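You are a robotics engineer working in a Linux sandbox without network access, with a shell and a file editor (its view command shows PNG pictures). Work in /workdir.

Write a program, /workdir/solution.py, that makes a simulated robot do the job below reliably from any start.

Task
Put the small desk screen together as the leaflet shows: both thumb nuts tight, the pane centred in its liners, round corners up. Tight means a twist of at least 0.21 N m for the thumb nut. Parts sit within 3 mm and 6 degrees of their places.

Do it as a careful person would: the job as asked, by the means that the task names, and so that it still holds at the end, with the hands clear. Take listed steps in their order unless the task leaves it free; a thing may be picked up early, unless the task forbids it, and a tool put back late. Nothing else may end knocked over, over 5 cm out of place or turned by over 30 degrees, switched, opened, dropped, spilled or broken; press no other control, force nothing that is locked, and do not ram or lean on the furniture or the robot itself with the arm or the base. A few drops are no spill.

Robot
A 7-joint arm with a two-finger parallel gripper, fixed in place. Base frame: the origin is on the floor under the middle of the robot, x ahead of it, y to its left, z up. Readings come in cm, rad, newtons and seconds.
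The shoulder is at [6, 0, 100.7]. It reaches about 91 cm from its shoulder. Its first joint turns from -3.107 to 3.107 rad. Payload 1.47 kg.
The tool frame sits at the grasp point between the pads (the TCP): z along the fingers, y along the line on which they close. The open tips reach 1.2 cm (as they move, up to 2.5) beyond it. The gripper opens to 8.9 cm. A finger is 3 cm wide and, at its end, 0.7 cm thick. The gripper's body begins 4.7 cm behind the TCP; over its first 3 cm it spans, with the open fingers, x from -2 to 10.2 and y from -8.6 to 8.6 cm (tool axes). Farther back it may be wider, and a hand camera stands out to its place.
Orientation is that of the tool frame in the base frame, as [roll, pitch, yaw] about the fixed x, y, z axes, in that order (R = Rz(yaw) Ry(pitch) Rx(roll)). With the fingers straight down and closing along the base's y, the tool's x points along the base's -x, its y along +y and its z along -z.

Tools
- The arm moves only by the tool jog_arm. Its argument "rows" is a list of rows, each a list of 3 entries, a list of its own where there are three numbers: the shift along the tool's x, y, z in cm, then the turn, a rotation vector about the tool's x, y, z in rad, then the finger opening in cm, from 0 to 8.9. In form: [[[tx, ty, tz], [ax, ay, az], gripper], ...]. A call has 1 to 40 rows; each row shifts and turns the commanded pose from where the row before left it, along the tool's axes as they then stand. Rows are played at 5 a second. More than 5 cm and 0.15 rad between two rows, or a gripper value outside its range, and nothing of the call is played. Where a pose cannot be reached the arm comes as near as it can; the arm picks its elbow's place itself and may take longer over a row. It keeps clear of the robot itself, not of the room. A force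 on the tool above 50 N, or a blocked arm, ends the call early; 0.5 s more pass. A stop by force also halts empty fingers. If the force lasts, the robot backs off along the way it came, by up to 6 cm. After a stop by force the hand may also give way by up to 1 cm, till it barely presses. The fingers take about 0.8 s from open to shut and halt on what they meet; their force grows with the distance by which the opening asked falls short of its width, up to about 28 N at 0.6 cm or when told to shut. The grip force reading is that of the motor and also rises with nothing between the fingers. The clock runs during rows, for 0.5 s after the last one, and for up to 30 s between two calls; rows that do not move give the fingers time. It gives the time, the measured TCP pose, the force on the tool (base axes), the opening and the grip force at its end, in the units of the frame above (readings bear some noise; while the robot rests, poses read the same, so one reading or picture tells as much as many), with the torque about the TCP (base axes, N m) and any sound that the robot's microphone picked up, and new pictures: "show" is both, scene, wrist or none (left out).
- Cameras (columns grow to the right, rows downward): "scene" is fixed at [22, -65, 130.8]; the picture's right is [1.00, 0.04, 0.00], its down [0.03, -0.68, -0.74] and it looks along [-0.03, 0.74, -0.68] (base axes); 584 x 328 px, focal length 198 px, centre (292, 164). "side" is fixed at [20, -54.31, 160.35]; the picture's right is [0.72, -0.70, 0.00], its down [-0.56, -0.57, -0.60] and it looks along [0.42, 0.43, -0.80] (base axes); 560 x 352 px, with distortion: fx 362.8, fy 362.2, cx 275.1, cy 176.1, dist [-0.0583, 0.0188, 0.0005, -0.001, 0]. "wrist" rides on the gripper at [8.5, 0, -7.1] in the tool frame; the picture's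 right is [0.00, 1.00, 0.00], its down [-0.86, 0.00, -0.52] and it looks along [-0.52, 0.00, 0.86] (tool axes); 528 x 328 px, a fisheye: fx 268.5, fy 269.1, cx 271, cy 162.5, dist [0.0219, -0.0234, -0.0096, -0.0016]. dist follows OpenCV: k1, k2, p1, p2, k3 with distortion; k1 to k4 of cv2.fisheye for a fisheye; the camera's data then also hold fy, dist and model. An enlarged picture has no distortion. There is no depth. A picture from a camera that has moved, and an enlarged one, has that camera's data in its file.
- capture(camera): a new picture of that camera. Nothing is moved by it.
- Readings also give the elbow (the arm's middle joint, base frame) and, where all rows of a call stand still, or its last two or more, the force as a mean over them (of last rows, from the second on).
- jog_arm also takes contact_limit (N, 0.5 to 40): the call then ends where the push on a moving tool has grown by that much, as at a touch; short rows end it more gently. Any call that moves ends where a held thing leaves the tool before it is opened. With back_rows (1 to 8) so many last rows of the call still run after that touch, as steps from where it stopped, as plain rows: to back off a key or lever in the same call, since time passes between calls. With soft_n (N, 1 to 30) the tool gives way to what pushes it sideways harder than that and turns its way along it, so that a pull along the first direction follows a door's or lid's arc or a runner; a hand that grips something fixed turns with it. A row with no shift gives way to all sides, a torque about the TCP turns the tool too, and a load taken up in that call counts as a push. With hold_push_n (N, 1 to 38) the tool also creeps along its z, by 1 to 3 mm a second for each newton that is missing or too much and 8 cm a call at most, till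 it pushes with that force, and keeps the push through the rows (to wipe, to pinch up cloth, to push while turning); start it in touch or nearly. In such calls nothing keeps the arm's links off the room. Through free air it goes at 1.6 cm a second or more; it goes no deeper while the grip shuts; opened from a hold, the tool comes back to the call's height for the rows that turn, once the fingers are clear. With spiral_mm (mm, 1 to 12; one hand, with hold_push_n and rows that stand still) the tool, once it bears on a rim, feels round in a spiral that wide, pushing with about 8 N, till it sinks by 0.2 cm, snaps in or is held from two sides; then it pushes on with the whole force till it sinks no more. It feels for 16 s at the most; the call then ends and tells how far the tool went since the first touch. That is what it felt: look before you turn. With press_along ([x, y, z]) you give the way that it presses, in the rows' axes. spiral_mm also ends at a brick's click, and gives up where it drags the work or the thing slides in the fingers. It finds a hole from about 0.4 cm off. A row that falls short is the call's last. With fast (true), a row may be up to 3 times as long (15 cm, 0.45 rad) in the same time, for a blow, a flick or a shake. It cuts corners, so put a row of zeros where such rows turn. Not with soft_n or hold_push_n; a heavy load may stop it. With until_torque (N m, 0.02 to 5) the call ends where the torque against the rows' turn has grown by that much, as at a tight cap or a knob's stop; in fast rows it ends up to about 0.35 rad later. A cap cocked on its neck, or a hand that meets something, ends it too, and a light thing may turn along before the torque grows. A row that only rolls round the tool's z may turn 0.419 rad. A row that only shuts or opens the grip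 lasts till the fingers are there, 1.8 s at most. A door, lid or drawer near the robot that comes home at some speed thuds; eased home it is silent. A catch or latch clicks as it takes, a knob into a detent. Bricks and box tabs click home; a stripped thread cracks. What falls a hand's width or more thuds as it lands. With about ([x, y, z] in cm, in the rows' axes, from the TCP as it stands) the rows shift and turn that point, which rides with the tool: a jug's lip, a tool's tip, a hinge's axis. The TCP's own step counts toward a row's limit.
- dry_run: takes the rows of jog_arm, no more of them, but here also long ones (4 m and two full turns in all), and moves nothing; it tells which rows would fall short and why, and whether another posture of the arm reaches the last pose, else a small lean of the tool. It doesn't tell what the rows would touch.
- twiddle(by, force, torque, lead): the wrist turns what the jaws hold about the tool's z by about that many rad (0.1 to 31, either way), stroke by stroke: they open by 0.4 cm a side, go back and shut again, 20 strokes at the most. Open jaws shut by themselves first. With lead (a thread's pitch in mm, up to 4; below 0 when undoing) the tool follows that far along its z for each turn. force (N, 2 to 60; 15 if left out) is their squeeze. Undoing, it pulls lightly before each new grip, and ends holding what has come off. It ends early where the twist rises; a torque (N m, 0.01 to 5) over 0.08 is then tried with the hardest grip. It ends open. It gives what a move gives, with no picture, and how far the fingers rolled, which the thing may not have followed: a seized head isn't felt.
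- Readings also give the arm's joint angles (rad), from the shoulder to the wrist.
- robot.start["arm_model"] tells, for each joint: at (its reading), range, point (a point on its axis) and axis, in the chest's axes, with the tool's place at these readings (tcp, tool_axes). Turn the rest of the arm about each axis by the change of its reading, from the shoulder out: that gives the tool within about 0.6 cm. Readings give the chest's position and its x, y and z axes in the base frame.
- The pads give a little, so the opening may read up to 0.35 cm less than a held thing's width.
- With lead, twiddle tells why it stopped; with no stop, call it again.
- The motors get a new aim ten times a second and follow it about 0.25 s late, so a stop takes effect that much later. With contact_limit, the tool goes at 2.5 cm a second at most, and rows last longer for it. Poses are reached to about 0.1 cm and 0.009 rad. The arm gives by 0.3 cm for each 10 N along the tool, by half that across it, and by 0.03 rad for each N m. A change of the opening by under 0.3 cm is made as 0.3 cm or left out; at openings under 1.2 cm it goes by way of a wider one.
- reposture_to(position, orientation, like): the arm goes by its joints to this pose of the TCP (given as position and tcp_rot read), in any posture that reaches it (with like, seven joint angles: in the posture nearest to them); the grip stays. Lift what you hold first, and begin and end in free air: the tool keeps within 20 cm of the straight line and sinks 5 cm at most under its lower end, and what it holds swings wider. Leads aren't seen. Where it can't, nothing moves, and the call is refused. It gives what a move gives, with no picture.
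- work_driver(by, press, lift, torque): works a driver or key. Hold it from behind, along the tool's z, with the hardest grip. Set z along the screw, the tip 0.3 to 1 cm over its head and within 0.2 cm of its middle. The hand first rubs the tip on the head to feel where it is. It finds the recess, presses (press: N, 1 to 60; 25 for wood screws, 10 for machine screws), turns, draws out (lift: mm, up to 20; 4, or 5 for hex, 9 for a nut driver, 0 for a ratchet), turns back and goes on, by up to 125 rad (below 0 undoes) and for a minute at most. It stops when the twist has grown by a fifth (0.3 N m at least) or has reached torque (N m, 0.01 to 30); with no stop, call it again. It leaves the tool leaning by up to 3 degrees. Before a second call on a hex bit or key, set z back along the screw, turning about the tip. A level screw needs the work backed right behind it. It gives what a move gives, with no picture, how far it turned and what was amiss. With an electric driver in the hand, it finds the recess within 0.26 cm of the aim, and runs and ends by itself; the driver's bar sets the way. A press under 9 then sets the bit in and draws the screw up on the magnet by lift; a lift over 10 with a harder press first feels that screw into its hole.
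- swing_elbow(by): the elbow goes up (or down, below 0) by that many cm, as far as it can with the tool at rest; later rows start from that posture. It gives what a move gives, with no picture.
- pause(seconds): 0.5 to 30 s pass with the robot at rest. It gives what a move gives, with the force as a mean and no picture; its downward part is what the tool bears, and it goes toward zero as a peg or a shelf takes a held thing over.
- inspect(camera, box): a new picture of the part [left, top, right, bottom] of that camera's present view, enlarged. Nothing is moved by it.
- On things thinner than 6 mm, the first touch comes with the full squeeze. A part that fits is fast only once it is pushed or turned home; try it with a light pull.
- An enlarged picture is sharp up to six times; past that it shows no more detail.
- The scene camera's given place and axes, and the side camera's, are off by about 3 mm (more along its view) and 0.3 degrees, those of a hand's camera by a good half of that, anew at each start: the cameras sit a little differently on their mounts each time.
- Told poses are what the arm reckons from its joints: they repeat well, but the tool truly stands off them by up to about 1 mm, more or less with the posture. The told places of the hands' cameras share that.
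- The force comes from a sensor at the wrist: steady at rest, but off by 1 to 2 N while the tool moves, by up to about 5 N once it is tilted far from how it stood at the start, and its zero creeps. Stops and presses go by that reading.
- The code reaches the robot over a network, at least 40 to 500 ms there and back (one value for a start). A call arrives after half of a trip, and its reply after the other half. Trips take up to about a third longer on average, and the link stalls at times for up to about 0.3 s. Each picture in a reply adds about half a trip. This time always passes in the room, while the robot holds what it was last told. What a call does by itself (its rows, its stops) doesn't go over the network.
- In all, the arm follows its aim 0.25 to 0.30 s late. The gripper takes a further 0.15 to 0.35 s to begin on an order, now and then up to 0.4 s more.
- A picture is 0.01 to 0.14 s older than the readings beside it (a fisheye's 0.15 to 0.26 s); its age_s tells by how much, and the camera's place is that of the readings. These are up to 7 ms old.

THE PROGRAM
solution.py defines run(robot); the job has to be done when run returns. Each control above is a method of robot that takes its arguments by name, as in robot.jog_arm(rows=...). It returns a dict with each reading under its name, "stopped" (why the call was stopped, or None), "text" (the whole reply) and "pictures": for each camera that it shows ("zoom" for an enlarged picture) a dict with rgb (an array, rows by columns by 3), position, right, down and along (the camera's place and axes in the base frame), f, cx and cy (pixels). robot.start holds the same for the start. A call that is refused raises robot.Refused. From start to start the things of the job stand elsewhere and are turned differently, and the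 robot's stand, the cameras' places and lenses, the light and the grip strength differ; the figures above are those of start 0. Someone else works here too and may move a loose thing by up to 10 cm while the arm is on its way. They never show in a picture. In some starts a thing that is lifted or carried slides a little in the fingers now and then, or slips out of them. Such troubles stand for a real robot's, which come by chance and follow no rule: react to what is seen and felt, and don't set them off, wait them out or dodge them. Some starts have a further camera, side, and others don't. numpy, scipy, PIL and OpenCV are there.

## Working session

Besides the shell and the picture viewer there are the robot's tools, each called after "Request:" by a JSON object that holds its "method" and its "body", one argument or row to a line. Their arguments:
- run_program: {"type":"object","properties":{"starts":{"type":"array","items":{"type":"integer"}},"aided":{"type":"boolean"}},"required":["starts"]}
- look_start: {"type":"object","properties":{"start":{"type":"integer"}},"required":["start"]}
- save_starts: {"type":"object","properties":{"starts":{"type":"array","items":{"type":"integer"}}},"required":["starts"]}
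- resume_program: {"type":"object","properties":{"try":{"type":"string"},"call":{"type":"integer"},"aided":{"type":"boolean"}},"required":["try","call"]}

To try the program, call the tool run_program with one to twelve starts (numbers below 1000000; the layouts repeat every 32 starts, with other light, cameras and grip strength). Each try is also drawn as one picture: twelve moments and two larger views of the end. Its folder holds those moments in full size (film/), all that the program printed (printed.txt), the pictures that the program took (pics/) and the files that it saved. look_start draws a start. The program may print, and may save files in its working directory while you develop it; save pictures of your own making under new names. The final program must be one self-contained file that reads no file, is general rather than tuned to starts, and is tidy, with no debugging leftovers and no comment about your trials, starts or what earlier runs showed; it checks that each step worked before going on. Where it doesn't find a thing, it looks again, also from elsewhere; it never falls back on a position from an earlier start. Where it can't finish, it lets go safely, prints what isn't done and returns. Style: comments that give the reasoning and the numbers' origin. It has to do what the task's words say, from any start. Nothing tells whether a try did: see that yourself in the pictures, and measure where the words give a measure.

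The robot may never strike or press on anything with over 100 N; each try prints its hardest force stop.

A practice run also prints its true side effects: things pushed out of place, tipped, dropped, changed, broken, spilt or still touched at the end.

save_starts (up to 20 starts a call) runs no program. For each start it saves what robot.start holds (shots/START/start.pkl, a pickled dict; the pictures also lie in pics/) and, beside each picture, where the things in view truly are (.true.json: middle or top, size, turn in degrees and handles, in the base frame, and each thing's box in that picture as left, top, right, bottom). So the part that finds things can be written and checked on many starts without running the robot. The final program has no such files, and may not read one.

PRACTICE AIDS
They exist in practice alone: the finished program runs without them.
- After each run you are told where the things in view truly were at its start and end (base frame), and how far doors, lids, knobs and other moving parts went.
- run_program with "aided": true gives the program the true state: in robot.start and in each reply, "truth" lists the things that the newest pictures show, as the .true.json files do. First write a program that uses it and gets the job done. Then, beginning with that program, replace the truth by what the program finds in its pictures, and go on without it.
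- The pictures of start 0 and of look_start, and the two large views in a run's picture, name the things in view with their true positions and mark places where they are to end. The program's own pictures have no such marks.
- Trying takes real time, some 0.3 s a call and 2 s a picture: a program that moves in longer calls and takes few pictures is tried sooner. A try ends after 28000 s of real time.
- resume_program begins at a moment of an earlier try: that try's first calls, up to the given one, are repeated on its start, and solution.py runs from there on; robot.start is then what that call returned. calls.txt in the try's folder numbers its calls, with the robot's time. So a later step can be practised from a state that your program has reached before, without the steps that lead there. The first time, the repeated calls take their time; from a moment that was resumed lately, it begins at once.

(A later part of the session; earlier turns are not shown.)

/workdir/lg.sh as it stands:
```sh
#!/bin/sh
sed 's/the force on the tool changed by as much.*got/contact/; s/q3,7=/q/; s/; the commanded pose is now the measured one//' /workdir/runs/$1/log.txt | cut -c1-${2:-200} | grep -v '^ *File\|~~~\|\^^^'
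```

Request:
{"method": "run_program", "body": {
  "starts": [8,16,9,4,15,18,19,21,22,23,25,28]
}}

```text
start 8: the program ran to its end; ended at 461 s after 167 calls; force stops 0; side effects: none; picture: runs/021_start8/film.png
truly, at the start (base frame, cm): screen foot plate middle [58.2, -23.0, 76.5], turned -135.0 degrees; screen clamp middle [59.9, 19.0, 78.6], turned -62.0 degrees; clamp liner middle [49.8, 17.3, 77.6], turned -56.0 degrees; screen clamp middle [63.3, 10.6, 78.6], turned -73.0 degrees; clamp liner middle [51.6, 12.7, 77.6], turned -88.0 degrees; frosted pane middle [61.2, -50.4, 84.7], turned -6.0 degrees; thumb nut middle [53.7, 7.6, 76.2], turned -68.0 degrees; thumb nut middle [55.7, 2.8, 76.2], turned -68.0 degrees; pane stand middle [61.2, -50.4, 77.2], turned -96.0 degrees
truly, at the end (base frame, cm): screen foot plate middle [58.2, -23.0, 76.5], turned -135.0 degrees; screen clamp middle [64.4, 14.0, 78.6], turned -54.0 degrees; clamp liner middle [54.4, 9.7, 77.6], turned -46.0 degrees; screen clamp middle [65.8, 10.4, 78.6], turned -54.0 degrees; clamp liner middle [57.1, 5.4, 77.6], turned -79.0 degrees; frosted pane middle [61.2, -50.4, 84.7], turned -6.0 degrees; thumb nut middle [60.0, 0.8, 76.2], turned -59.0 degrees; thumb nut middle [62.7, -3.7, 76.2], turned -59.0 degrees; parts tray middle [64.3, 6.2, 75.5], turned -58.0 degrees; leaflet middle [89.4, -13.4, 88.3], turned -90.0 degrees
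truly, parts that move: spray trigger turns from 0 (shut) to 19 (open) degrees: -0 at the start, -0 to -0 on the way, -0 at the end; spray nozzle turns from 0 (shut) to 90 (open) degrees: 0 at the start, 0 to 0 on the way, 0 at the end

start 16: the program ran to its end; ended at 2003 s after 978 calls; force stops 0; side effects: none; picture: runs/021_start16/film.png
truly, at the start (base frame, cm): screen foot plate middle [71.4, -10.7, 76.5], turned 82.0 degrees; screen clamp middle [68.8, 31.5, 78.6], turned -72.0 degrees; clamp liner middle [58.5, 31.6, 77.6], turned -66.0 degrees; screen clamp middle [70.6, 22.7, 78.6], turned -83.0 degrees; clamp liner middle [59.5, 26.7, 77.6], turned -98.0 degrees; frosted pane middle [67.7, -40.7, 84.7], turned 28.0 degrees; thumb nut middle [60.7, 21.3, 76.2], turned -78.0 degrees; thumb nut middle [61.8, 16.3, 76.2], turned -78.0 degrees
truly, at the end (base frame, cm): screen foot plate middle [71.3, -10.7, 76.5], turned 82.0 degrees; screen clamp middle [72.7, -0.7, 79.0], turned 82.0 degrees; clamp liner middle [67.6, -20.2, 80.8], turned 83.0 degrees; screen clamp middle [70.0, -20.5, 79.0], turned 83.0 degrees; clamp liner middle [55.8, 3.7, 77.2], turned 0.0 degrees; frosted pane middle [67.7, -40.7, 84.7], turned 28.0 degrees; thumb nut middle [73.3, -21.0, 77.4], turned 20.0 degrees; thumb nut middle [76.1, -1.2, 77.4], turned 51.0 degrees; leaflet middle [92.1, -7.6, 88.3], turned -91.0 degrees; pane stand middle [67.7, -40.7, 77.2], turned -62.0 degrees; parts tray middle [66.5, 25.1, 75.5], turned -78.0 degrees; spray head middle [101.6, -38.6, 88.4], turned -71.0 degrees
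truly, parts that move: spray trigger turns from 0 (shut) to 19 (open) degrees: -0 at the start, -0 to -0 on the way, -0 at the end; spray nozzle turns from 0 (shut) to 90 (open) degrees: 0 at the start, 0 to 0 on the way, 0 at the end

start 9: the program ran to its end; ended at 934 s after 300 calls; force stops 0; side effects: none; picture: runs/021_start9/film.png
truly, at the start (base frame, cm): screen foot plate middle [69.4, -16.2, 76.5], turned -105.0 degrees; screen clamp middle [69.1, 25.2, 78.6], turned -84.0 degrees; clamp liner middle [59.0, 27.5, 77.6], turned -78.0 degrees; screen clamp middle [69.1, 16.2, 78.6], turned -95.0 degrees; clamp liner middle [59.1, 22.5, 77.6], turned -110.0 degrees; frosted pane middle [61.6, -47.1, 84.7], turned -16.0 degrees; thumb nut middle [59.1, 17.0, 76.2], turned -90.0 degrees; thumb nut middle [59.1, 11.8, 76.2], turned -90.0 degrees; parts tray middle [65.6, 19.5, 75.5], turned -90.0 degrees
truly, at the end (base frame, cm): screen foot plate middle [69.3, -16.2, 76.5], turned -105.0 degrees; screen clamp middle [71.8, -6.5, 79.0], turned -105.0 degrees; clamp liner middle [76.5, -7.8, 80.9], turned 75.0 degrees; screen clamp middle [66.7, -25.9, 79.0], turned -105.0 degrees; clamp liner middle [59.1, 22.5, 77.6], turned -110.0 degrees; frosted pane middle [61.6, -47.1, 84.7], turned -16.0 degrees; thumb nut middle [68.7, -5.6, 77.4], turned -2.0 degrees; thumb nut middle [63.5, -25.0, 77.4], turned 51.0 degrees; leaflet middle [92.2, -14.6, 88.3], turned -91.0 degrees
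truly, parts that move: spray trigger turns from 0 (shut) to 19 (open) degrees: -0 at the start, -0 to -0 on the way, -0 at the end; spray nozzle turns from 0 (shut) to 90 (open) degrees: 0 at the start, 0 to 0 on the way, 0 at the end

start 4: the program ran to its end; ended at 1635 s after 832 calls; force stops 0; side effects: none; picture: runs/021_start4/film.png
truly, at the start (base frame, cm): screen foot plate middle [63.1, -9.7, 76.5], turned -117.0 degrees; screen clamp middle [70.1, 31.7, 78.6], turned -81.0 degrees; clamp liner middle [60.0, 33.4, 77.6], turned -75.0 degrees; screen clamp middle [70.6, 22.7, 78.6], turned -92.0 degrees; clamp liner middle [60.3, 28.4, 77.6], turned -107.0 degrees; frosted pane middle [69.1, -43.9, 84.7], turned 8.0 degrees; thumb nut middle [60.5, 22.9, 76.2], turned -87.0 degrees; thumb nut middle [60.8, 17.7, 76.2], turned -87.0 degrees
truly, at the end (base frame, cm): screen foot plate middle [63.0, -9.7, 76.5], turned -117.0 degrees; screen clamp middle [58.5, -18.6, 79.0], turned -117.0 degrees; clamp liner middle [60.7, -19.8, 80.8], turned 63.0 degrees; screen clamp middle [67.5, -0.8, 79.0], turned -117.0 degrees; clamp liner middle [69.7, -1.9, 80.8], turned 63.0 degrees; frosted pane middle [65.1, -10.9, 87.5], turned 63.0 degrees; thumb nut middle [55.5, -17.1, 77.4], turned -10.0 degrees; thumb nut middle [64.5, 0.7, 77.4], turned 53.0 degrees; leaflet middle [90.2, -7.9, 88.3], turned -90.0 degrees; parts tray middle [66.9, 25.8, 75.5], turned -87.0 degrees
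truly, parts that move: spray trigger turns from 0 (shut) to 19 (open) degrees: -0 at the start, -0 to -0 on the way, -0 at the end; spray nozzle turns from 0 (shut) to 90 (open) degrees: 0 at the start, 0 to 0 on the way, 0 at the end

start 15: the program ran to its end; ended at 2001 s after 523 calls; force stops 0; side effects: none; picture: runs/021_start15/film.png
truly, at the start (base frame, cm): screen foot plate middle [65.4, -6.5, 76.5], turned 69.0 degrees; screen clamp middle [70.5, 34.5, 78.6], turned -85.0 degrees; clamp liner middle [60.5, 37.0, 77.6], turned -79.0 degrees; screen clamp middle [70.3, 25.5, 78.6], turned -96.0 degrees; clamp liner middle [60.4, 32.0, 77.6], turned -111.0 degrees; frosted pane middle [58.4, -33.9, 84.7], turned -2.0 degrees; thumb nut middle [60.3, 26.5, 76.2], turned -91.0 degrees; thumb nut middle [60.2, 21.3, 76.2], turned -91.0 degrees
truly, at the end (base frame, cm): screen foot plate middle [65.3, -6.6, 76.5], turned 69.0 degrees; screen clamp middle [68.9, 2.7, 79.0], turned 68.0 degrees; clamp liner middle [60.5, 37.0, 77.6], turned -79.0 degrees; screen clamp middle [61.9, -16.1, 79.0], turned 69.0 degrees; clamp liner middle [60.4, 32.0, 77.6], turned -111.0 degrees; frosted pane middle [58.4, -33.9, 84.7], turned -2.0 degrees; thumb nut middle [64.9, -17.2, 77.4], turned -19.0 degrees; thumb nut middle [72.1, 1.5, 77.5], turned -108.0 degrees; leaflet middle [91.7, -1.8, 88.3], turned -95.0 degrees; parts tray middle [66.9, 28.9, 75.5], turned -91.0 degrees; pane stand middle [58.4, -33.9, 77.2], turned -92.0 degrees
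truly, parts that move: spray trigger turns from 0 (shut) to 19 (open) degrees: -0 at the start, -0 to -0 on the way, -0 at the end; spray nozzle turns from 0 (shut) to 90 (open) degrees: 0 at the start, 0 to 0 on the way, 0 at the end

start 18: the program ran to its end; ended at 1960 s after 1006 calls; force stops 0; side effects: none; picture: runs/021_start18/film.png
truly, at the start (base frame, cm): screen foot plate middle [61.6, 1.3, 76.5], turned -92.0 degrees; screen clamp middle [66.6, 39.4, 78.6], turned -85.0 degrees; clamp liner middle [56.6, 41.9, 77.6], turned -79.0 degrees; screen clamp middle [66.5, 30.4, 78.6], turned -96.0 degrees; clamp liner middle [56.6, 36.9, 77.6], turned -111.0 degrees; frosted pane middle [61.0, -30.8, 84.7], turned 19.0 degrees; thumb nut middle [56.5, 31.4, 76.2], turned -91.0 degrees; thumb nut middle [56.4, 26.2, 76.2], turned -91.0 degrees
truly, at the end (base frame, cm): screen foot plate middle [61.5, 1.2, 76.5], turned -92.0 degrees; screen clamp middle [61.1, -8.8, 79.0], turned -92.0 degrees; clamp liner middle [64.2, -9.1, 83.0], turned 88.0 degrees; screen clamp middle [61.9, 11.2, 79.0], turned -92.0 degrees; clamp liner middle [64.4, 11.1, 80.8], turned 87.0 degrees; frosted pane middle [61.0, -30.8, 84.7], turned 19.0 degrees; thumb nut middle [57.8, -8.6, 77.4], turned 10.0 degrees; thumb nut middle [58.6, 11.4, 77.4], turned 17.0 degrees; pane stand middle [61.0, -30.8, 77.2], turned -71.0 degrees; leaflet middle [87.8, 1.1, 88.3], turned -89.0 degrees; spray head middle [96.6, -28.6, 88.4], turned -71.0 degrees; spray bottle middle [96.4, -28.1, 85.0], turned -71.0 degrees; spray trigger middle [97.6, -31.5, 96.0], turned to -0.0 degrees (shut 0.0, open 19.0); spray nozzle middle [98.3, -33.7, 99.5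], turned to 0.0 degrees (shut 0.0, open 90.0)
truly, parts that move: spray trigger turns from 0 (shut) to 19 (open) degrees: -0 at the start, -0 to -0 on the way, -0 at the end; spray nozzle turns from 0 (shut) to 90 (open) degrees: 0 at the start, 0 to 0 on the way, 0 at the end

start 19: the program ran to its end; ended at 1225 s after 553 calls; force stops 0; side effects: none; picture: runs/021_start19/film.png
truly, at the start (base frame, cm): screen foot plate middle [63.9, -12.2, 76.5], turned -129.0 degrees; screen clamp middle [67.2, 31.7, 78.6], turned -71.0 degrees; clamp liner middle [56.9, 31.6, 77.6], turned -65.0 degrees; screen clamp middle [69.2, 22.9, 78.6], turned -82.0 degrees; clamp liner middle [58.1, 26.7, 77.6], turned -97.0 degrees; frosted pane middle [65.6, -43.0, 84.7], turned 16.0 degrees; thumb nut middle [59.3, 21.4, 76.2], turned -77.0 degrees; thumb nut middle [60.5, 16.3, 76.2], turned -77.0 degrees; parts tray middle [65.1, 25.3, 75.5], turned -77.0 degrees
truly, at the end (base frame, cm): screen foot plate middle [63.9, -12.2, 76.5], turned -128.0 degrees; screen clamp middle [70.0, -4.3, 79.0], turned -127.0 degrees; clamp liner middle [71.9, -5.9, 80.8], turned 52.0 degrees; screen clamp middle [57.6, -20.1, 79.0], turned -128.0 degrees; clamp liner middle [59.5, -21.6, 80.8], turned 52.0 degrees; frosted pane middle [65.7, -13.8, 87.5], turned 52.0 degrees; thumb nut middle [55.0, -17.9, 77.4], turned -10.0 degrees; thumb nut middle [67.4, -2.3, 77.4], turned 21.0 degrees; parts tray middle [65.1, 25.3, 75.5], turned -77.0 degrees; leaflet middle [92.7, -2.2, 88.3], turned -97.0 degrees
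truly, parts that move: spray trigger turns from 0 (shut) to 19 (open) degrees: -0 at the start, -0 to -0 on the way, -0 at the end; spray nozzle turns from 0 (shut) to 90 (open) degrees: 0 at the start, 0 to 0 on the way, 0 at the end

start 21: the program ran to its end; ended at 1436 s after 544 calls; force stops 0; side effects: none; picture: runs/021_start21/film.png
truly, at the start (base frame, cm): screen foot plate middle [65.5, -4.1, 76.5], turned -86.0 degrees; screen clamp middle [69.6, 36.3, 78.6], turned -82.0 degrees; clamp liner middle [59.5, 38.2, 77.6], turned -76.0 degrees; screen clamp middle [70.0, 27.3, 78.6], turned -93.0 degrees; clamp liner middle [59.7, 33.2, 77.6], turned -108.0 degrees; frosted pane middle [67.2, -33.8, 84.7], turned 11.0 degrees; thumb nut middle [59.9, 27.7, 76.2], turned -88.0 degrees; thumb nut middle [60.1, 22.5, 76.2], turned -88.0 degrees
truly, at the end (base frame, cm): screen foot plate middle [65.4, -4.1, 76.5], turned -86.0 degrees; screen clamp middle [66.0, -14.1, 79.0], turned -86.0 degrees; clamp liner middle [69.5, 6.1, 80.9], turned 94.0 degrees; screen clamp middle [64.7, 5.9, 79.0], turned -86.0 degrees; clamp liner middle [59.7, 33.2, 77.6], turned -108.0 degrees; frosted pane middle [67.2, -33.8, 84.7], turned 11.0 degrees; thumb nut middle [61.3, 5.7, 77.4], turned 18.0 degrees; thumb nut middle [62.7, -14.3, 77.4], turned 44.0 degrees; leaflet middle [92.5, 3.4, 88.3], turned -97.0 degrees; parts tray middle [66.3, 30.5, 75.5], turned -88.0 degrees; pane stand middle [67.2, -33.8, 77.2], turned -79.0 degrees
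truly, parts that move: spray trigger turns from 0 (shut) to 19 (open) degrees: -0 at the start, -0 to -0 on the way, -0 at the end

start 22: the program ran to its end; ended at 2008 s after 961 calls; force stops 0; side effects: none; picture: runs/021_start22/film.png
truly, at the start (base frame, cm): screen foot plate middle [63.7, -9.7, 76.5], turned 125.0 degrees; screen clamp middle [70.8, 30.4, 78.6], turned -83.0 degrees; clamp liner middle [60.7, 32.5, 77.6], turned -77.0 degrees; screen clamp middle [71.0, 21.4, 78.6], turned -94.0 degrees; clamp liner middle [60.8, 27.5, 77.6], turned -109.0 degrees; frosted pane middle [63.2, -38.8, 84.7], turned 18.0 degrees; thumb nut middle [61.0, 22.0, 76.2], turned -89.0 degrees; thumb nut middle [61.1, 16.8, 76.2], turned -89.0 degrees; parts tray middle [67.4, 24.6, 75.5], turned -89.0 degrees
truly, at the end (base frame, cm): screen foot plate middle [63.7, -9.7, 76.5], turned 125.0 degrees; screen clamp middle [69.5, -17.9, 79.0], turned 124.0 degrees; clamp liner middle [69.3, -18.3, 80.9], turned 124.0 degrees; screen clamp middle [58.2, -1.4, 79.0], turned 124.0 degrees; clamp liner middle [59.8, 24.4, 76.5], turned 135.0 degrees; frosted pane middle [63.2, -38.8, 84.7], turned 18.0 degrees; thumb nut middle [72.2, -16.0, 77.4], turned 106.0 degrees; thumb nut middle [60.8, 0.4, 77.4], turned 63.0 degrees; leaflet middle [91.1, -3.8, 88.3], turned -92.0 degrees; pane stand middle [63.2, -38.8, 77.2], turned -72.0 degrees; parts tray middle [67.4, 24.6, 75.5], turned -89.0 degrees
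truly, parts that move: spray trigger turns from 0 (shut) to 19 (open) degrees: -0 at the start, -0 to -0 on the way, -0 at the end; spray nozzle turns from 0 (shut) to 90 (open) degrees: 0 at the start, 0 to 0 on the way, 0 at the end

start 23: the program ran to its end; ended at 948 s after 296 calls; force stops 0; side effects: none; picture: runs/021_start23/film.png
truly, at the start (base frame, cm): screen foot plate middle [69.8, -4.8, 76.5], turned -101.0 degrees; screen clamp middle [70.1, 36.0, 78.6], turned -87.0 degrees; clamp liner middle [60.2, 38.7, 77.6], turned -81.0 degrees; screen clamp middle [69.7, 27.0, 78.6], turned -98.0 degrees; clamp liner middle [60.0, 33.7, 77.6], turned -113.0 degrees; frosted pane middle [65.9, -37.9, 84.7], turned 19.0 degrees; thumb nut middle [59.7, 28.2, 76.2], turned -93.0 degrees; thumb nut middle [59.5, 23.0, 76.2], turned -93.0 degrees; pane stand middle [65.9, -37.9, 77.2], turned -71.0 degrees
truly, at the end (base frame, cm): screen foot plate middle [69.8, -4.7, 76.5], turned -101.0 degrees; screen clamp middle [67.7, -14.5, 79.0], turned -101.0 degrees; clamp liner middle [74.2, 4.6, 80.8], turned 78.0 degrees; screen clamp middle [71.7, 5.1, 79.0], turned -101.0 degrees; clamp liner middle [70.1, -15.0, 80.8], turned 79.0 degrees; frosted pane middle [72.2, -5.2, 87.5], turned 78.0 degrees; thumb nut middle [68.4, 5.7, 77.4], turned -3.0 degrees; thumb nut middle [64.6, -13.9, 77.4], turned 39.0 degrees; leaflet middle [91.7, 2.8, 88.3], turned -89.0 degrees; parts tray middle [66.3, 30.4, 75.5], turned -93.0 degrees
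truly, parts that move: spray trigger turns from 0 (shut) to 19 (open) degrees: -0 at the start, -0 to -0 on the way, -0 at the end

start 25: the program ran to its end; ended at 1882 s after 771 calls; force stops 0; side effects: none; picture: runs/021_start25/film.png
truly, at the start (base frame, cm): screen foot plate middle [63.9, -2.9, 76.5], turned 115.0 degrees; screen clamp middle [68.5, 37.5, 78.6], turned -77.0 degrees; clamp liner middle [58.3, 38.6, 77.6], turned -71.0 degrees; screen clamp middle [69.6, 28.6, 78.6], turned -88.0 degrees; clamp liner middle [58.9, 33.6, 77.6], turned -103.0 degrees; frosted pane middle [63.9, -29.0, 84.7], turned 0.0 degrees; thumb nut middle [59.6, 28.2, 76.2], turned -83.0 degrees; thumb nut middle [60.2, 23.0, 76.2], turned -83.0 degrees; parts tray middle [65.7, 31.4, 75.5], turned -83.0 degrees
truly, at the end (base frame, cm): screen foot plate middle [63.8, -2.9, 76.5], turned 116.0 degrees; screen clamp middle [68.1, -11.8, 79.0], turned 116.0 degrees; clamp liner middle [58.3, 38.6, 77.6], turned -71.0 degrees; screen clamp middle [59.5, 6.2, 79.0], turned 116.0 degrees; clamp liner middle [67.9, -11.9, 80.9], turned 116.0 degrees; frosted pane middle [63.9, -29.0, 84.7], turned 0.0 degrees; thumb nut middle [71.2, -10.4, 77.4], turned 46.0 degrees; thumb nut middle [62.6, 7.6, 77.4], turned 74.0 degrees; pane stand middle [63.9, -29.0, 77.2], turned -90.0 degrees; leaflet middle [90.4, 3.1, 88.3], turned -90.0 degrees; spray head middle [101.6, -33.6, 88.4], turned -71.0 degrees; spray bottle middle [101.4, -33.1, 85.0], turned -71.0 degrees; spray trigger middle [102.6, -36.5, 96.0], turned to -0.0 degrees (shut 0.0, open 19.0)
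truly, parts that move: spray trigger turns from 0 (shut) to 19 (open) degrees: -0 at the start, -0 to -0 on the way, -0 at the end

start 28: the program ran to its end; ended at 791 s after 197 calls; force stops 0; side effects: none; picture: runs/021_start28/film.png
truly, at the start (base frame, cm): screen foot plate middle [71.3, -11.8, 76.5], turned 92.0 degrees; screen clamp middle [68.2, 30.5, 78.6], turned -86.0 degrees; clamp liner middle [58.3, 33.1, 77.6], turned -80.0 degrees; screen clamp middle [67.9, 21.5, 78.6], turned -97.0 degrees; clamp liner middle [58.1, 28.1, 77.6], turned -112.0 degrees; frosted pane middle [59.5, -39.1, 84.7], turned 3.0 degrees; thumb nut middle [57.9, 22.6, 76.2], turned -92.0 degrees; thumb nut middle [57.8, 17.4, 76.2], turned -92.0 degrees
truly, at the end (base frame, cm): screen foot plate middle [70.7, -12.2, 76.5], turned 90.0 degrees; screen clamp middle [70.7, -22.3, 79.0], turned 90.0 degrees; clamp liner middle [58.3, 33.1, 77.6], turned -80.0 degrees; screen clamp middle [70.8, -2.3, 79.0], turned 90.0 degrees; clamp liner middle [58.1, 28.1, 77.6], turned -112.0 degrees; frosted pane middle [59.5, -39.1, 84.7], turned 3.0 degrees; thumb nut middle [74.1, -22.2, 77.4], turned 9.0 degrees; thumb nut middle [57.8, 17.4, 76.2], turned -92.0 degrees; leaflet middle [91.3, -7.0, 88.3], turned -95.0 degrees; pane stand middle [59.5, -39.1, 77.2], turned -87.0 degrees; spray bottle middle [101.4, -38.1, 85.0], turned -71.0 degrees; spray head middle [101.6, -38.6, 88.4], turned -71.0 degrees; spray trigger middle [102.6, -41.5, 96.0], turned to -0.0 degrees (shut 0.0, open 19.0)
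truly, parts that move: spray trigger turns from 0 (shut) to 19 (open) degrees: -0 at the start, -0 to -0 on the way, -0 at the end; spray nozzle turns from 0 (shut) to 90 (open) degrees: 0 at the start, 0 to 0 on the way, 0 at the end
```

```bash
cd /workdir; for s in 8 16 9 4 15 18 19 21 22 23 25 28; do echo "== $s"; grep -h 'Trouble\|Stopped\|Error\|together\|turn up' runs/021_start$s/log.txt | cut -c1-130 | uniq -c | head -9; done
```

```text
== 8
      1 Trouble: the clamp is not seen in the fingers.
      9 Trouble: the fingers met something on the way to the clamp.
      1 Stopped: the fingers met something on the way to the clamp. Not done: clamp 1, clamp 2, thumb nut 1, thumb nut 2, liner 1, liner 2
== 16
      1 Trouble: the part slipped out of the fingers.
      2 Trouble: the liner does not go in.
      1 Trouble: the liner is not in its place.
      1    turn up [58.81, 4.64, 75.95] yaw -95.2 lean 84.7 tool [54.55, 5.02, 78.46] yaw 175.0 lean 135.4 -> [55.87, 1.28, 79.85] yaw 90.
      2 Trouble: the liner is not seen in the fingers.
      1     if o.get('t',0)>globals().get('TMAX',2000): raise RuntimeError('dev time limit')
      1 RuntimeError: dev time limit
== 9
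      1 Stopped: it found no way there; nothing moved. Not done: liner 2, pane.
== 4
      2 Trouble: the liner does not go in.
      1 The screen is put together.
== 15
      1 Trouble: the clamp is not in its place.
      1    turn up [65.29, -17.41, 78.53] yaw 69.6 lean 17.1 tool [59.55, -14.96, 80.66] yaw -18.6 lean 174.3 -> [53.09, 1.39, 79.13] yaw 
      1     if o.get('t',0)>globals().get('TMAX',2000): raise RuntimeError('dev time limit')
      1 RuntimeError: dev time limit
== 18
      1 Trouble: the liner does not go in.
      1 Trouble: the liner is not seen in the fingers.
      7 Trouble: the liner is not between the fingers.
      1 Stopped: the liner is not between the fingers. Not done: liner 2, pane.
== 19
      1 Trouble: the liner does not go in.
      1 The screen is put together.
== 21
     10 Trouble: the liner is not between the fingers.
      1 Stopped: the liner is not between the fingers. Not done: liner 1, liner 2, pane.
== 22
      1 Trouble: the part slipped out of the fingers.
      2 Trouble: the liner does not go in.
      6 Trouble: the liner is not between the fingers.
      1     if o.get('t',0)>globals().get('TMAX',2000): raise RuntimeError('dev time limit')
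      1 RuntimeError: dev time limit
== 23
      1 The screen is put together.
== 25
      1 Trouble: the liner does not go in.
      9 Trouble: the liner is not between the fingers.
      1 Stopped: the liner is not between the fingers. Not done: liner 1, liner 2, pane.
== 28
      1 Trouble: a move was stopped: stopped in row 14: the force on the tool changed by as much as was asked; the commanded pose now lies
      9 Trouble: a move was stopped: stopped in row 13: the force on the tool changed by as much as was asked; the commanded pose now lies
      1 Stopped: a move was stopped: stopped in row 13: the force on the tool changed by as much as was asked; the commanded pose now lies
```

```bash
cd /workdir && ./lg.sh 021_start21 190 | grep -v twid | grep -m1 -B32 -A16 Trouble
```

```text
TOUCH left 0.89 [ 2.9  0.4 -1.1]
  #396 jog_ n=10 {'contact_limit': 4} t=1087.7 p=[66.86, 5.88, 85.23] F=[1.7, 0.2, -1.4] T=[0.01, -0.19, 0.01] w=2.13 g=27.6 q-0.2,0.2,-2.3 ["stopped in row 5: contact"]
TOUCH left 0.86 [ 1.7  0.2 -1.4]
  HOP [ 0.  -0.2] left 0.86
  #397 jog_ n=4 {'contact_limit': 20} t=1089.3 p=[66.72, 5.9, 86.57] F=[0.3, -0.4, -2.1] T=[0.03, -0.16, 0.03] w=2.13 g=27.4 q-0.3,0.3,-2.4 
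FIT 79 held liner [66.42, 5.9, 82.8] yaw -86.2 lean 0.2 share 0.81 n 146
   in hand change [-0.25  0.01  0.18] [ 0.15  0.09 -0.09]
  #400 jog_ n=2 {'contact_limit': 8} t=1092.2 p=[67.54, 6.13, 86.84] F=[0.3, -0.6, -1.8] T=[0.05, -0.13, 0.05] w=2.13 g=28.0 q-0.3,0.4,-2.4 
   settle [ 0.05 -0.03  0.  ] [ 0.04 -0.28 -0.11]
   settle [0.08 0.04 0.  ] [ 0.04 -0.28 -0.11]
   settle [-0.04 -0.01 -0.01] [-0.15  0.16 -0.1 ]
  #405 jog_ n=18 {'contact_limit': 4} t=1101.0 p=[67.51, 6.13, 85.01] F=[-0.4, -0.6, -0.8] T=[-0.01, -0.09, 0.01] w=2.13 g=27.5 q-0.2,0.2,-2.3 ["stopped in row 14: contact"]
TOUCH left 0.65 [-0.4 -0.6 -0.8]
  #406 jog_ n=8 {'contact_limit': 12} t=1103.1 p=[67.48, 6.1, 84.98] F=[-1.1, -0.7, -0.8] T=[-0.02, -0.08, 0.0] w=2.13 g=27.9 q-0.2,0.2,-2.3 ["stopped in row 7: contact"]
TOUCH left 0.62 [-1.1 -0.7 -0.8]
  HOP [-0.15  0.36] left 0.62
  #407 jog_ n=5 {'contact_limit': 20} t=1104.8 p=[67.57, 6.09, 86.5] F=[-0.2, -0.4, -1.7] T=[0.01, -0.18, 0.02] w=2.13 g=27.8 q-0.3,0.3,-2.4 
FIT 80 held liner [67.72, 6.12, 82.75] yaw -86.3 lean 0.6 share 0.66 n 132
FIT 81 held liner [67.65, 6.1, 82.74] yaw -86.4 lean 0.6 share 0.81 n 135
   in hand change [ 0.33  0.02 -0.25] [-0.1  -0.13 -0.19]
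  #411 jog_ n=2 {'contact_limit': 8} t=1108.4 p=[67.17, 5.83, 86.79] F=[0.2, -0.2, -1.9] T=[0.01, -0.16, 0.02] w=2.13 g=27.8 q-0.3,0.3,-2.4 
   settle [ 0.    0.04 -0.08] [ 0.19 -0.23  0.12]
   settle [-0.04  0.01  0.02] [-0.03  0.21  0.1 ]
   settle [-0.06  0.02  0.06] [-0.03  0.21  0.1 ]
  #416 jog_ n=18 {'contact_limit': 4} t=1117.7 p=[67.23, 5.81, 84.77] F=[1.2, -0.2, -1.6] T=[0.05, -0.18, 0.05] w=2.13 g=27.8 q-0.2,0.2,-2.3 ["stopped in row 16: contact"]
TOUCH left 0.39 [ 1.2 -0.2 -1.6]
  #417 jog_ n=6 {'contact_limit': 12} t=1120.1 p=[67.22, 5.79, 84.78] F=[2.3, 0.6, -0.8] T=[0.04, -0.2, 0.01] w=2.13 g=28.0 q-0.2,0.2,-2.3 ["stopped in row 6: contact"]
TOUCH left 0.4 [ 2.3  0.6 -0.8]
  HOP [0.15 0.36] left 0.4
FIT 82 placed liner [67.16, 5.92, 79.46] yaw -86.7 lean 1.5 share 0.74 n 139
   PLACED off [-0.11, -0.14, 0.92] yaw -0.4 lean 1.6
  #423 jog_ n=7 {'contact_limit': 6} t=1128.7 p=[67.07, 5.8, 86.12] F=[0.3, -0.3, -1.8] T=[0.02, -0.15, 0.03] w=3.44 g=0.0 q-0.3,0.3,-2.3 
Trouble: the liner is not between the fingers.
t: 1132.3 | position: [67.07, 5.8, 86.12] | tcp_rot: [-3.138, 0.618, -3.063] | wrist_force: [0.1, -0.2, -1.7] | mean force: [0.12, -0.29, -1.66] | wrist_torque: [0.01, -0.17, 0.02] | width: 
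FIT 83 foot plate foot plate [65.62, -3.95, 75.18] yaw -86.0 lean 0.4 share 0.91 n 1355
FIT 84 placed liner [67.12, 5.89, 79.48] yaw -86.9 lean 1.5 share 0.76 n 139
   PLACED off [-0.09, -0.18, 0.94] yaw -0.6 lean 1.6
  #436 jog_ n=7 {'contact_limit': 6} t=1161.7 p=[67.16, 5.79, 86.14] F=[0.3, -0.2, -1.8] T=[0.01, -0.15, 0.02] w=3.48 g=0.1 q-0.4,0.4,-2.3 
Trouble: the liner is not between the fingers.
t: 1165.3 | position: [67.16, 5.79, 86.14] | tcp_rot: [3.138, 0.622, -3.066] | wrist_force: [0.2, -0.1, -1.7] | mean force: [0.29, -0.19, -1.85] | wrist_torque: [-0.01, -0.16, 0.01] | width:
FIT 85 foot plate foot plate [65.62, -3.94, 75.24] yaw -86.0 lean 0.3 share 0.89 n 1350
FIT 86 placed liner [67.15, 5.9, 79.49] yaw -86.8 lean 1.5 share 0.76 n 139
   PLACED off [-0.1, -0.15, 0.94] yaw -0.5 lean 1.6
  #449 jog_ n=7 {'contact_limit': 6} t=1195.4 p=[67.22, 5.76, 86.14] F=[0.2, -0.2, -1.6] T=[0.01, -0.14, 0.02] w=3.48 g=0.0 q-0.4,0.4,-2.3 
Trouble: the liner is not between the fingers.
t: 1199.2 | position: [67.2, 5.75, 86.2] | tcp_rot: [-3.137, 0.625, -3.058] | wrist_force: [0.2, -0.2, -1.5] | mean force: [0.36, -0.18, -1.63] | wrist_torque: [0.0, -0.14, 0.02] | width: 3.
FIT 87 foot plate foot plate [65.61, -3.93, 75.23] yaw -86.0 lean 0.2 share 0.90 n 1349
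FIT 88 placed liner [67.17, 5.65, 79.48] yaw -85.2 lean 1.4 share 0.77 n 139
   PLACED off [0.16, -0.15, 0.93] yaw 1.1 lean 1.6
```

```bash
cd /workdir && ./lg.sh 021_start19 150 | grep -v twid | grep -m1 -B200 Trouble | grep -A40 -m1 'liner' | cut -c1-150
```

```text
FIT 61 held liner [71.94, -5.97, 82.47] yaw -126.7 lean 0.2 share 0.74 n 137
FIT 62 held liner [71.94, -5.97, 82.46] yaw -126.8 lean 0.4 share 0.81 n 136
   in hand change [ 0.01  0.   -0.  ] [ 0.03 -0.02  0.05]
  #317 jog_ n=2 {'contact_limit': 8} t=907.2 p=[69.73, -4.39, 86.7] F=[-0.8, -0.6, 0.4] T=[0.11, -0.13, 0.06] w=2.11 g=27.9 q-0.2,0.2,-1.6 
   settle [-0.05  0.01 -0.02] [ 0.11 -0.05  0.31]
   settle [0.03 0.04 0.04] [-0.07 -0.13  0.02]
   settle [ 0.01  0.03 -0.01] [-0.07 -0.13  0.02]
  #321 jog_ n=19 {'contact_limit': 4} t=912.6 p=[69.66, -4.33, 85.94] F=[-1.0, -0.5, 1.6] T=[0.12, -0.09, 0.06] w=2.11 g=28.1 q-0.2,0.2,-1.6 ["stopped
TOUCH left 1.68 [-1.  -0.5  1.6]
  #322 jog_ n=15 {'contact_limit': 4} t=913.9 p=[69.68, -4.35, 85.94] F=[-1.2, -0.6, 1.3] T=[0.1, -0.13, 0.07] w=2.11 g=27.3 q-0.2,0.2,-1.6 ["stopped 
TOUCH left 1.68 [-1.2 -0.6  1.3]
  HOP [ 0.14 -0.04] left 1.68
  #323 jog_ n=3 {'contact_limit': 20} t=915.1 p=[69.65, -4.35, 86.48] F=[-0.6, -0.7, 0.5] T=[0.12, -0.11, 0.07] w=2.11 g=27.7 q-0.2,0.2,-1.6 
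FIT 63 held liner [71.9, -6.03, 82.46] yaw -127.0 lean 0.1 share 0.74 n 136
FIT 64 held liner [71.92, -6.03, 82.46] yaw -127.1 lean 0.1 share 0.81 n 135
   in hand change [ 0.01  0.01 -0.  ] [ 0.06 -0.03  0.03]
  #327 jog_ n=2 {'contact_limit': 8} t=917.5 p=[70.08, -4.4, 86.73] F=[-0.6, -0.6, 0.4] T=[0.11, -0.11, 0.06] w=2.11 g=27.6 q-0.2,0.2,-1.6 
   settle [-0.06 -0.01  0.02] [-0.07 -0.13  0.02]
   settle [ 0.03 -0.02 -0.03] [0.02 0.6  0.02]
   settle [-0.    0.02  0.02] [-0.07 -0.13  0.02]
  #331 jog_ n=18 {'contact_limit': 4} t=922.8 p=[70.15, -4.33, 85.93] F=[-0.4, -0.5, 1.4] T=[0.1, -0.08, 0.05] w=2.11 g=28.0 q-0.2,0.2,-1.6 ["stopped 
TOUCH left 1.67 [-0.4 -0.5  1.4]
  #332 jog_ n=15 {'contact_limit': 4} t=924.1 p=[70.13, -4.32, 85.93] F=[-1.1, -0.6, 1.3] T=[0.1, -0.14, 0.08] w=2.11 g=27.7 q-0.2,0.2,-1.6 ["stopped 
TOUCH left 1.67 [-1.1 -0.6  1.3]
  HOP [-0.14  0.24] left 1.67
  #333 jog_ n=3 {'contact_limit': 20} t=925.3 p=[70.1, -4.35, 86.46] F=[-0.7, -0.7, 0.6] T=[0.12, -0.11, 0.07] w=2.11 g=28.0 q-0.2,0.2,-1.6 
FIT 65 held liner [72.33, -6.04, 82.41] yaw -127.0 lean 0.1 share 0.72 n 136
FIT 66 held liner [72.38, -6.06, 82.42] yaw -127.1 lean 0.2 share 0.85 n 136
   in hand change [ 0.02 -0.   -0.03] [-0.    0.21 -0.01]
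  #337 jog_ n=2 {'contact_limit': 8} t=927.8 p=[69.94, -4.61, 86.76] F=[-0.8, -0.5, 0.5] T=[0.1, -0.13, 0.06] w=2.11 g=27.9 q-0.2,0.2,-1.6 
   settle [0.01 0.04 0.07] [-0.07 -0.13  0.02]
   settle [ 0.03 -0.03 -0.05] [0.32 0.23 0.03]
   settle [-0.03  0.02  0.03] [-0.07 -0.13  0.02]
  #342 jog_ n=19 {'contact_limit': 4} t=933.9 p=[69.95, -4.56, 85.95] F=[-0.8, -0.7, 0.9] T=[0.11, -0.11, 0.07] w=2.11 g=27.6 q-0.2,0.2,-1.6 ["stopped
TOUCH left 1.69 [-0.8 -0.7  0.9]
  #343 jog_ n=15 {'contact_limit': 4} t=935.2 p=[69.94, -4.56, 85.95] F=[-0.6, -0.6, 1.4] T=[0.1, -0.11, 0.06] w=2.11 g=27.6 q-0.2,0.2,-1.6 ["stopped 
TOUCH left 1.69 [-0.6 -0.6  1.4]
  HOP [0.14 0.24] left 1.69
  #344 jog_ n=3 {'contact_limit': 20} t=936.3 p=[69.93, -4.55, 86.45] F=[-0.5, -0.7, 0.5] T=[0.12, -0.1, 0.06] w=2.11 g=27.9 q-0.2,0.2,-1.6 
FIT 67 held liner [72.16, -6.26, 82.42] yaw -127.0 lean 0.0 share 0.75 n 137
FIT 68 held liner [72.19, -6.31, 82.42] yaw -127.1 lean 0.2 share 0.89 n 137
```

```bash
cd /workdir && ./lg.sh 021_start21 170 | grep -v twid | grep -A34 -m1 -B1 'held liner' | grep -v settle;  echo; ./lg.sh 021_start19 170 | grep -v twid | grep -A16 -m1 -B2 'held liner' | grep -v settle
```

```text
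  #225 jog_ n=12 {'contact_limit': 6} t=828.2 p=[59.66, 38.37, 79.68] F=[-0.2, -0.2, -0.7] T=[0.0, -0.04, 0.02] w=3.36 g=0.1 q0.5,0.1,0.4 
FIT 44 held liner [59.56, 38.29, 75.36] yaw 104.2 lean 0.2 share 0.99 n 86
   in hand change [-0.13  0.01 -0.01] [ 0.24  0.26 -0.04]
  #228 jog_ n=3 {'contact_limit': 12} t=831.8 p=[59.64, 38.39, 80.69] F=[-0.1, -0.1, -1.1] T=[0.01, -0.02, 0.02] w=2.13 g=28.1 q0.5,0.1,0.4 
   carry at 6
FIT 45 at_clamp clamp [61.14, 5.55, 75.76] yaw -86.3 lean 0.3 share 0.82 n 1155
FIT 46 at_clamp clamp [61.14, 5.55, 75.76] yaw -86.3 lean 0.3 share 0.82 n 1155
   vs expected [-0.04, 0.05, 0.17] yaw -0.5 lean 0.2
FIT 47 held liner [66.78, 2.78, 84.46] yaw -86.0 lean 13.4 share 0.70 n 105
FIT 48 held liner [65.04, 2.67, 85.33] yaw -86.1 lean 36.3 share 0.79 n 136
   in hand change [0.53 0.   0.32] [ -0.01 -13.06  -0.07]
  #237 jog_ n=4 {'contact_limit': 8} t=847.1 p=[66.54, 5.94, 86.94] F=[-0.3, -0.2, -1.3] T=[0.01, -0.09, 0.02] w=2.13 g=28.2 q-0.4,0.6,-2.8 
  #242 jog_ n=19 {'contact_limit': 4} t=854.4 p=[66.51, 5.87, 86.27] F=[-0.5, -0.3, -1.0] T=[-0.01, -0.02, 0.02] w=2.13 g=28.3 q-0.4,0.6,-2.8 ["stopped in row 6: contact"
TOUCH left 1.73 [-0.5 -0.3 -1. ]
  #243 jog_ n=15 {'contact_limit': 4} t=855.7 p=[66.51, 5.89, 86.27] F=[0.1, 0.1, -0.6] T=[-0.03, -0.05, 0.02] w=2.13 g=27.9 q-0.4,0.6,-2.8 ["stopped in row 3: contact"]
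TOUCH left 1.73 [ 0.1  0.1 -0.6]
  HOP [0. 0.] left 1.73
  #244 jog_ n=2 {'contact_limit': 20} t=856.9 p=[66.49, 5.87, 86.68] F=[0.1, -0.2, -1.5] T=[0.01, -0.05, 0.02] w=2.13 g=28.0 q-0.4,0.6,-2.8 
FIT 49 held liner [65.25, 5.84, 82.95] yaw -86.1 lean 15.7 share 0.78 n 134
FIT 50 held liner [64.91, 5.81, 83.19] yaw -86.4 lean 23.4 share 0.98 n 138
   in hand change [-0.47 -0.    0.27] [ -0.01 -22.85  -0.12]
  #248 jog_ n=2 {'contact_limit': 8} t=861.0 p=[67.08, 6.01, 86.82] F=[0.3, -0.5, -1.3] T=[0.05, -0.09, 0.06] w=2.13 g=28.4 q-0.2,0.3,-2.4 
  #253 jog_ n=19 {'contact_limit': 4} t=870.2 p=[67.25, 5.97, 84.8] F=[0.7, -0.4, -1.2] T=[0.03, -0.13, 0.05] w=2.13 g=28.1 q-0.2,0.2,-2.3 ["stopped in row 16: contact"]
TOUCH left 0.42 [ 0.7 -0.4 -1.2]
  #254 jog_ n=7 {'contact_limit': 12} t=872.5 p=[67.24, 5.94, 84.79] F=[0.8, 0.0, -0.7] T=[0.04, -0.14, 0.04] w=2.13 g=27.9 q-0.2,0.2,-2.3 ["stopped in row 7: contact"]
TOUCH left 0.41 [ 0.8  0.  -0.7]
  HOP [0.  0.1] left 0.41
  #255 jog_ n=5 {'contact_limit': 20} t=874.3 p=[67.17, 5.95, 86.55] F=[0.6, -0.2, -1.7] T=[0.02, -0.08, 0.04] w=2.13 g=28.1 q-0.3,0.3,-2.4 
FIT 51 held liner [67.09, 5.96, 82.76] yaw -86.2 lean 0.5 share 0.75 n 138
FIT 52 held liner [67.13, 5.97, 82.75] yaw -86.1 lean 0.5 share 0.82 n 138

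FIT 44 liner liner [56.56, 31.46, 75.1] yaw 115.6 lean 0.2 share 0.98 n 212
  #231 jog_ n=11 {'contact_limit': 6} t=812.8 p=[56.56, 31.46, 79.37] F=[-0.3, 0.2, 0.3] T=[-0.05, -0.08, 0.0] w=3.37 g=0.1 q0.3,0.3,0.3 
FIT 45 held liner [56.71, 31.46, 75.2] yaw 115.4 lean 0.7 share 0.95 n 104
   in hand change [-0.23 -0.16  0.11] [ 0.24 -0.47 -0.12]
  #234 jog_ n=3 {'contact_limit': 12} t=815.9 p=[56.56, 31.43, 80.46] F=[-0.7, 0.3, -0.1] T=[-0.06, -0.13, -0.01] w=2.11 g=27.8 q0.3,0.3,0.3 
   carry at 6
FIT 46 at_clamp clamp [67.52, -2.49, 75.4] yaw -127.0 lean 0.2 share 0.74 n 1163
FIT 47 at_clamp clamp [67.52, -2.49, 75.4] yaw -127.0 lean 0.2 share 0.74 n 1163
   vs expected [0.21, 0.11, -0.19] yaw 1.3 lean 0.1
FIT 48 held liner [70.07, -8.51, 84.16] yaw -128.4 lean 0.4 share 0.94 n 97
   in hand change [ 0.09  0.02 -0.07] [ 0.12  0.38 -0.03]
  #242 jog_ n=5 {'contact_limit': 8} t=826.9 p=[72.23, -6.28, 86.86] F=[-0.3, 0.4, -0.1] T=[-0.08, -0.07, -0.01] w=2.11 g=27.6 q-0.4,0.6,-2.4 
  #244 jog_ n=18 {'contact_limit': 4} t=829.8 p=[72.21, -6.18, 86.0] F=[-0.9, 1.0, 0.2] T=[-0.09, -0.07, -0.02] w=2.11 g=28.1 q-0.4,0.5,-2.4 ["stopped in row 7: contact"]
TOUCH left 1.61 [-0.9  1.   0.2]
  #245 jog_ n=15 {'contact_limit': 4} t=831.2 p=[72.22, -6.18, 86.03] F=[-0.7, 0.6, 0.5] T=[-0.05, -0.06, -0.02] w=2.11 g=27.5 q-0.4,0.5,-2.4 ["stopped in row 4: contact"
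TOUCH left 1.64 [-0.7  0.6  0.5]
  HOP [0. 0.] left 1.64
  #246 jog_ n=3 {'contact_limit': 20} t=832.4 p=[72.24, -6.22, 86.6] F=[-0.2, 0.2, 0.0] T=[-0.05, -0.07, -0.01] w=2.11 g=28.3 q-0.4,0.5,-2.4 
```

```bash
cd /workdir && cat > dev/mont.py <<'EOF'
import sys,glob,cv2,numpy as np
# mont.py out size RUN:n RUN:n ...
out,size=sys.argv[1],int(sys.argv[2]); ims=[]
for a in sys.argv[3:]:
    r,ns=a.split(':')
    for n in ns.split(','):
        im=cv2.imread(glob.glob(f'/workdir/runs/{r}/o{int(n):03d}_*.jpg')[0]); h,w=im.shape[:2]; c=np.zeros((size,size,3),np.uint8)
        k=size/max(h,w); im=cv2.resize(im,None,fx=k,fy=k,interpolation=cv2.INTER_AREA); c[:im.shape[0],:im.shape[1]]=im[:size,:size]; ims.append(c)
cols=min(len(ims),max(1,1600//size))
while len(ims)%cols: ims.append(np.zeros_like(ims[0]))
cv2.imwrite(out,np.vstack([np.hstack(ims[i:i+cols]) for i in range(0,len(ims),cols)]))
EOF
python3 dev/mont.py a.png 400 021_start21:44,45,46,48 021_start19:45,46,47,48
```

```text
(no output)
```

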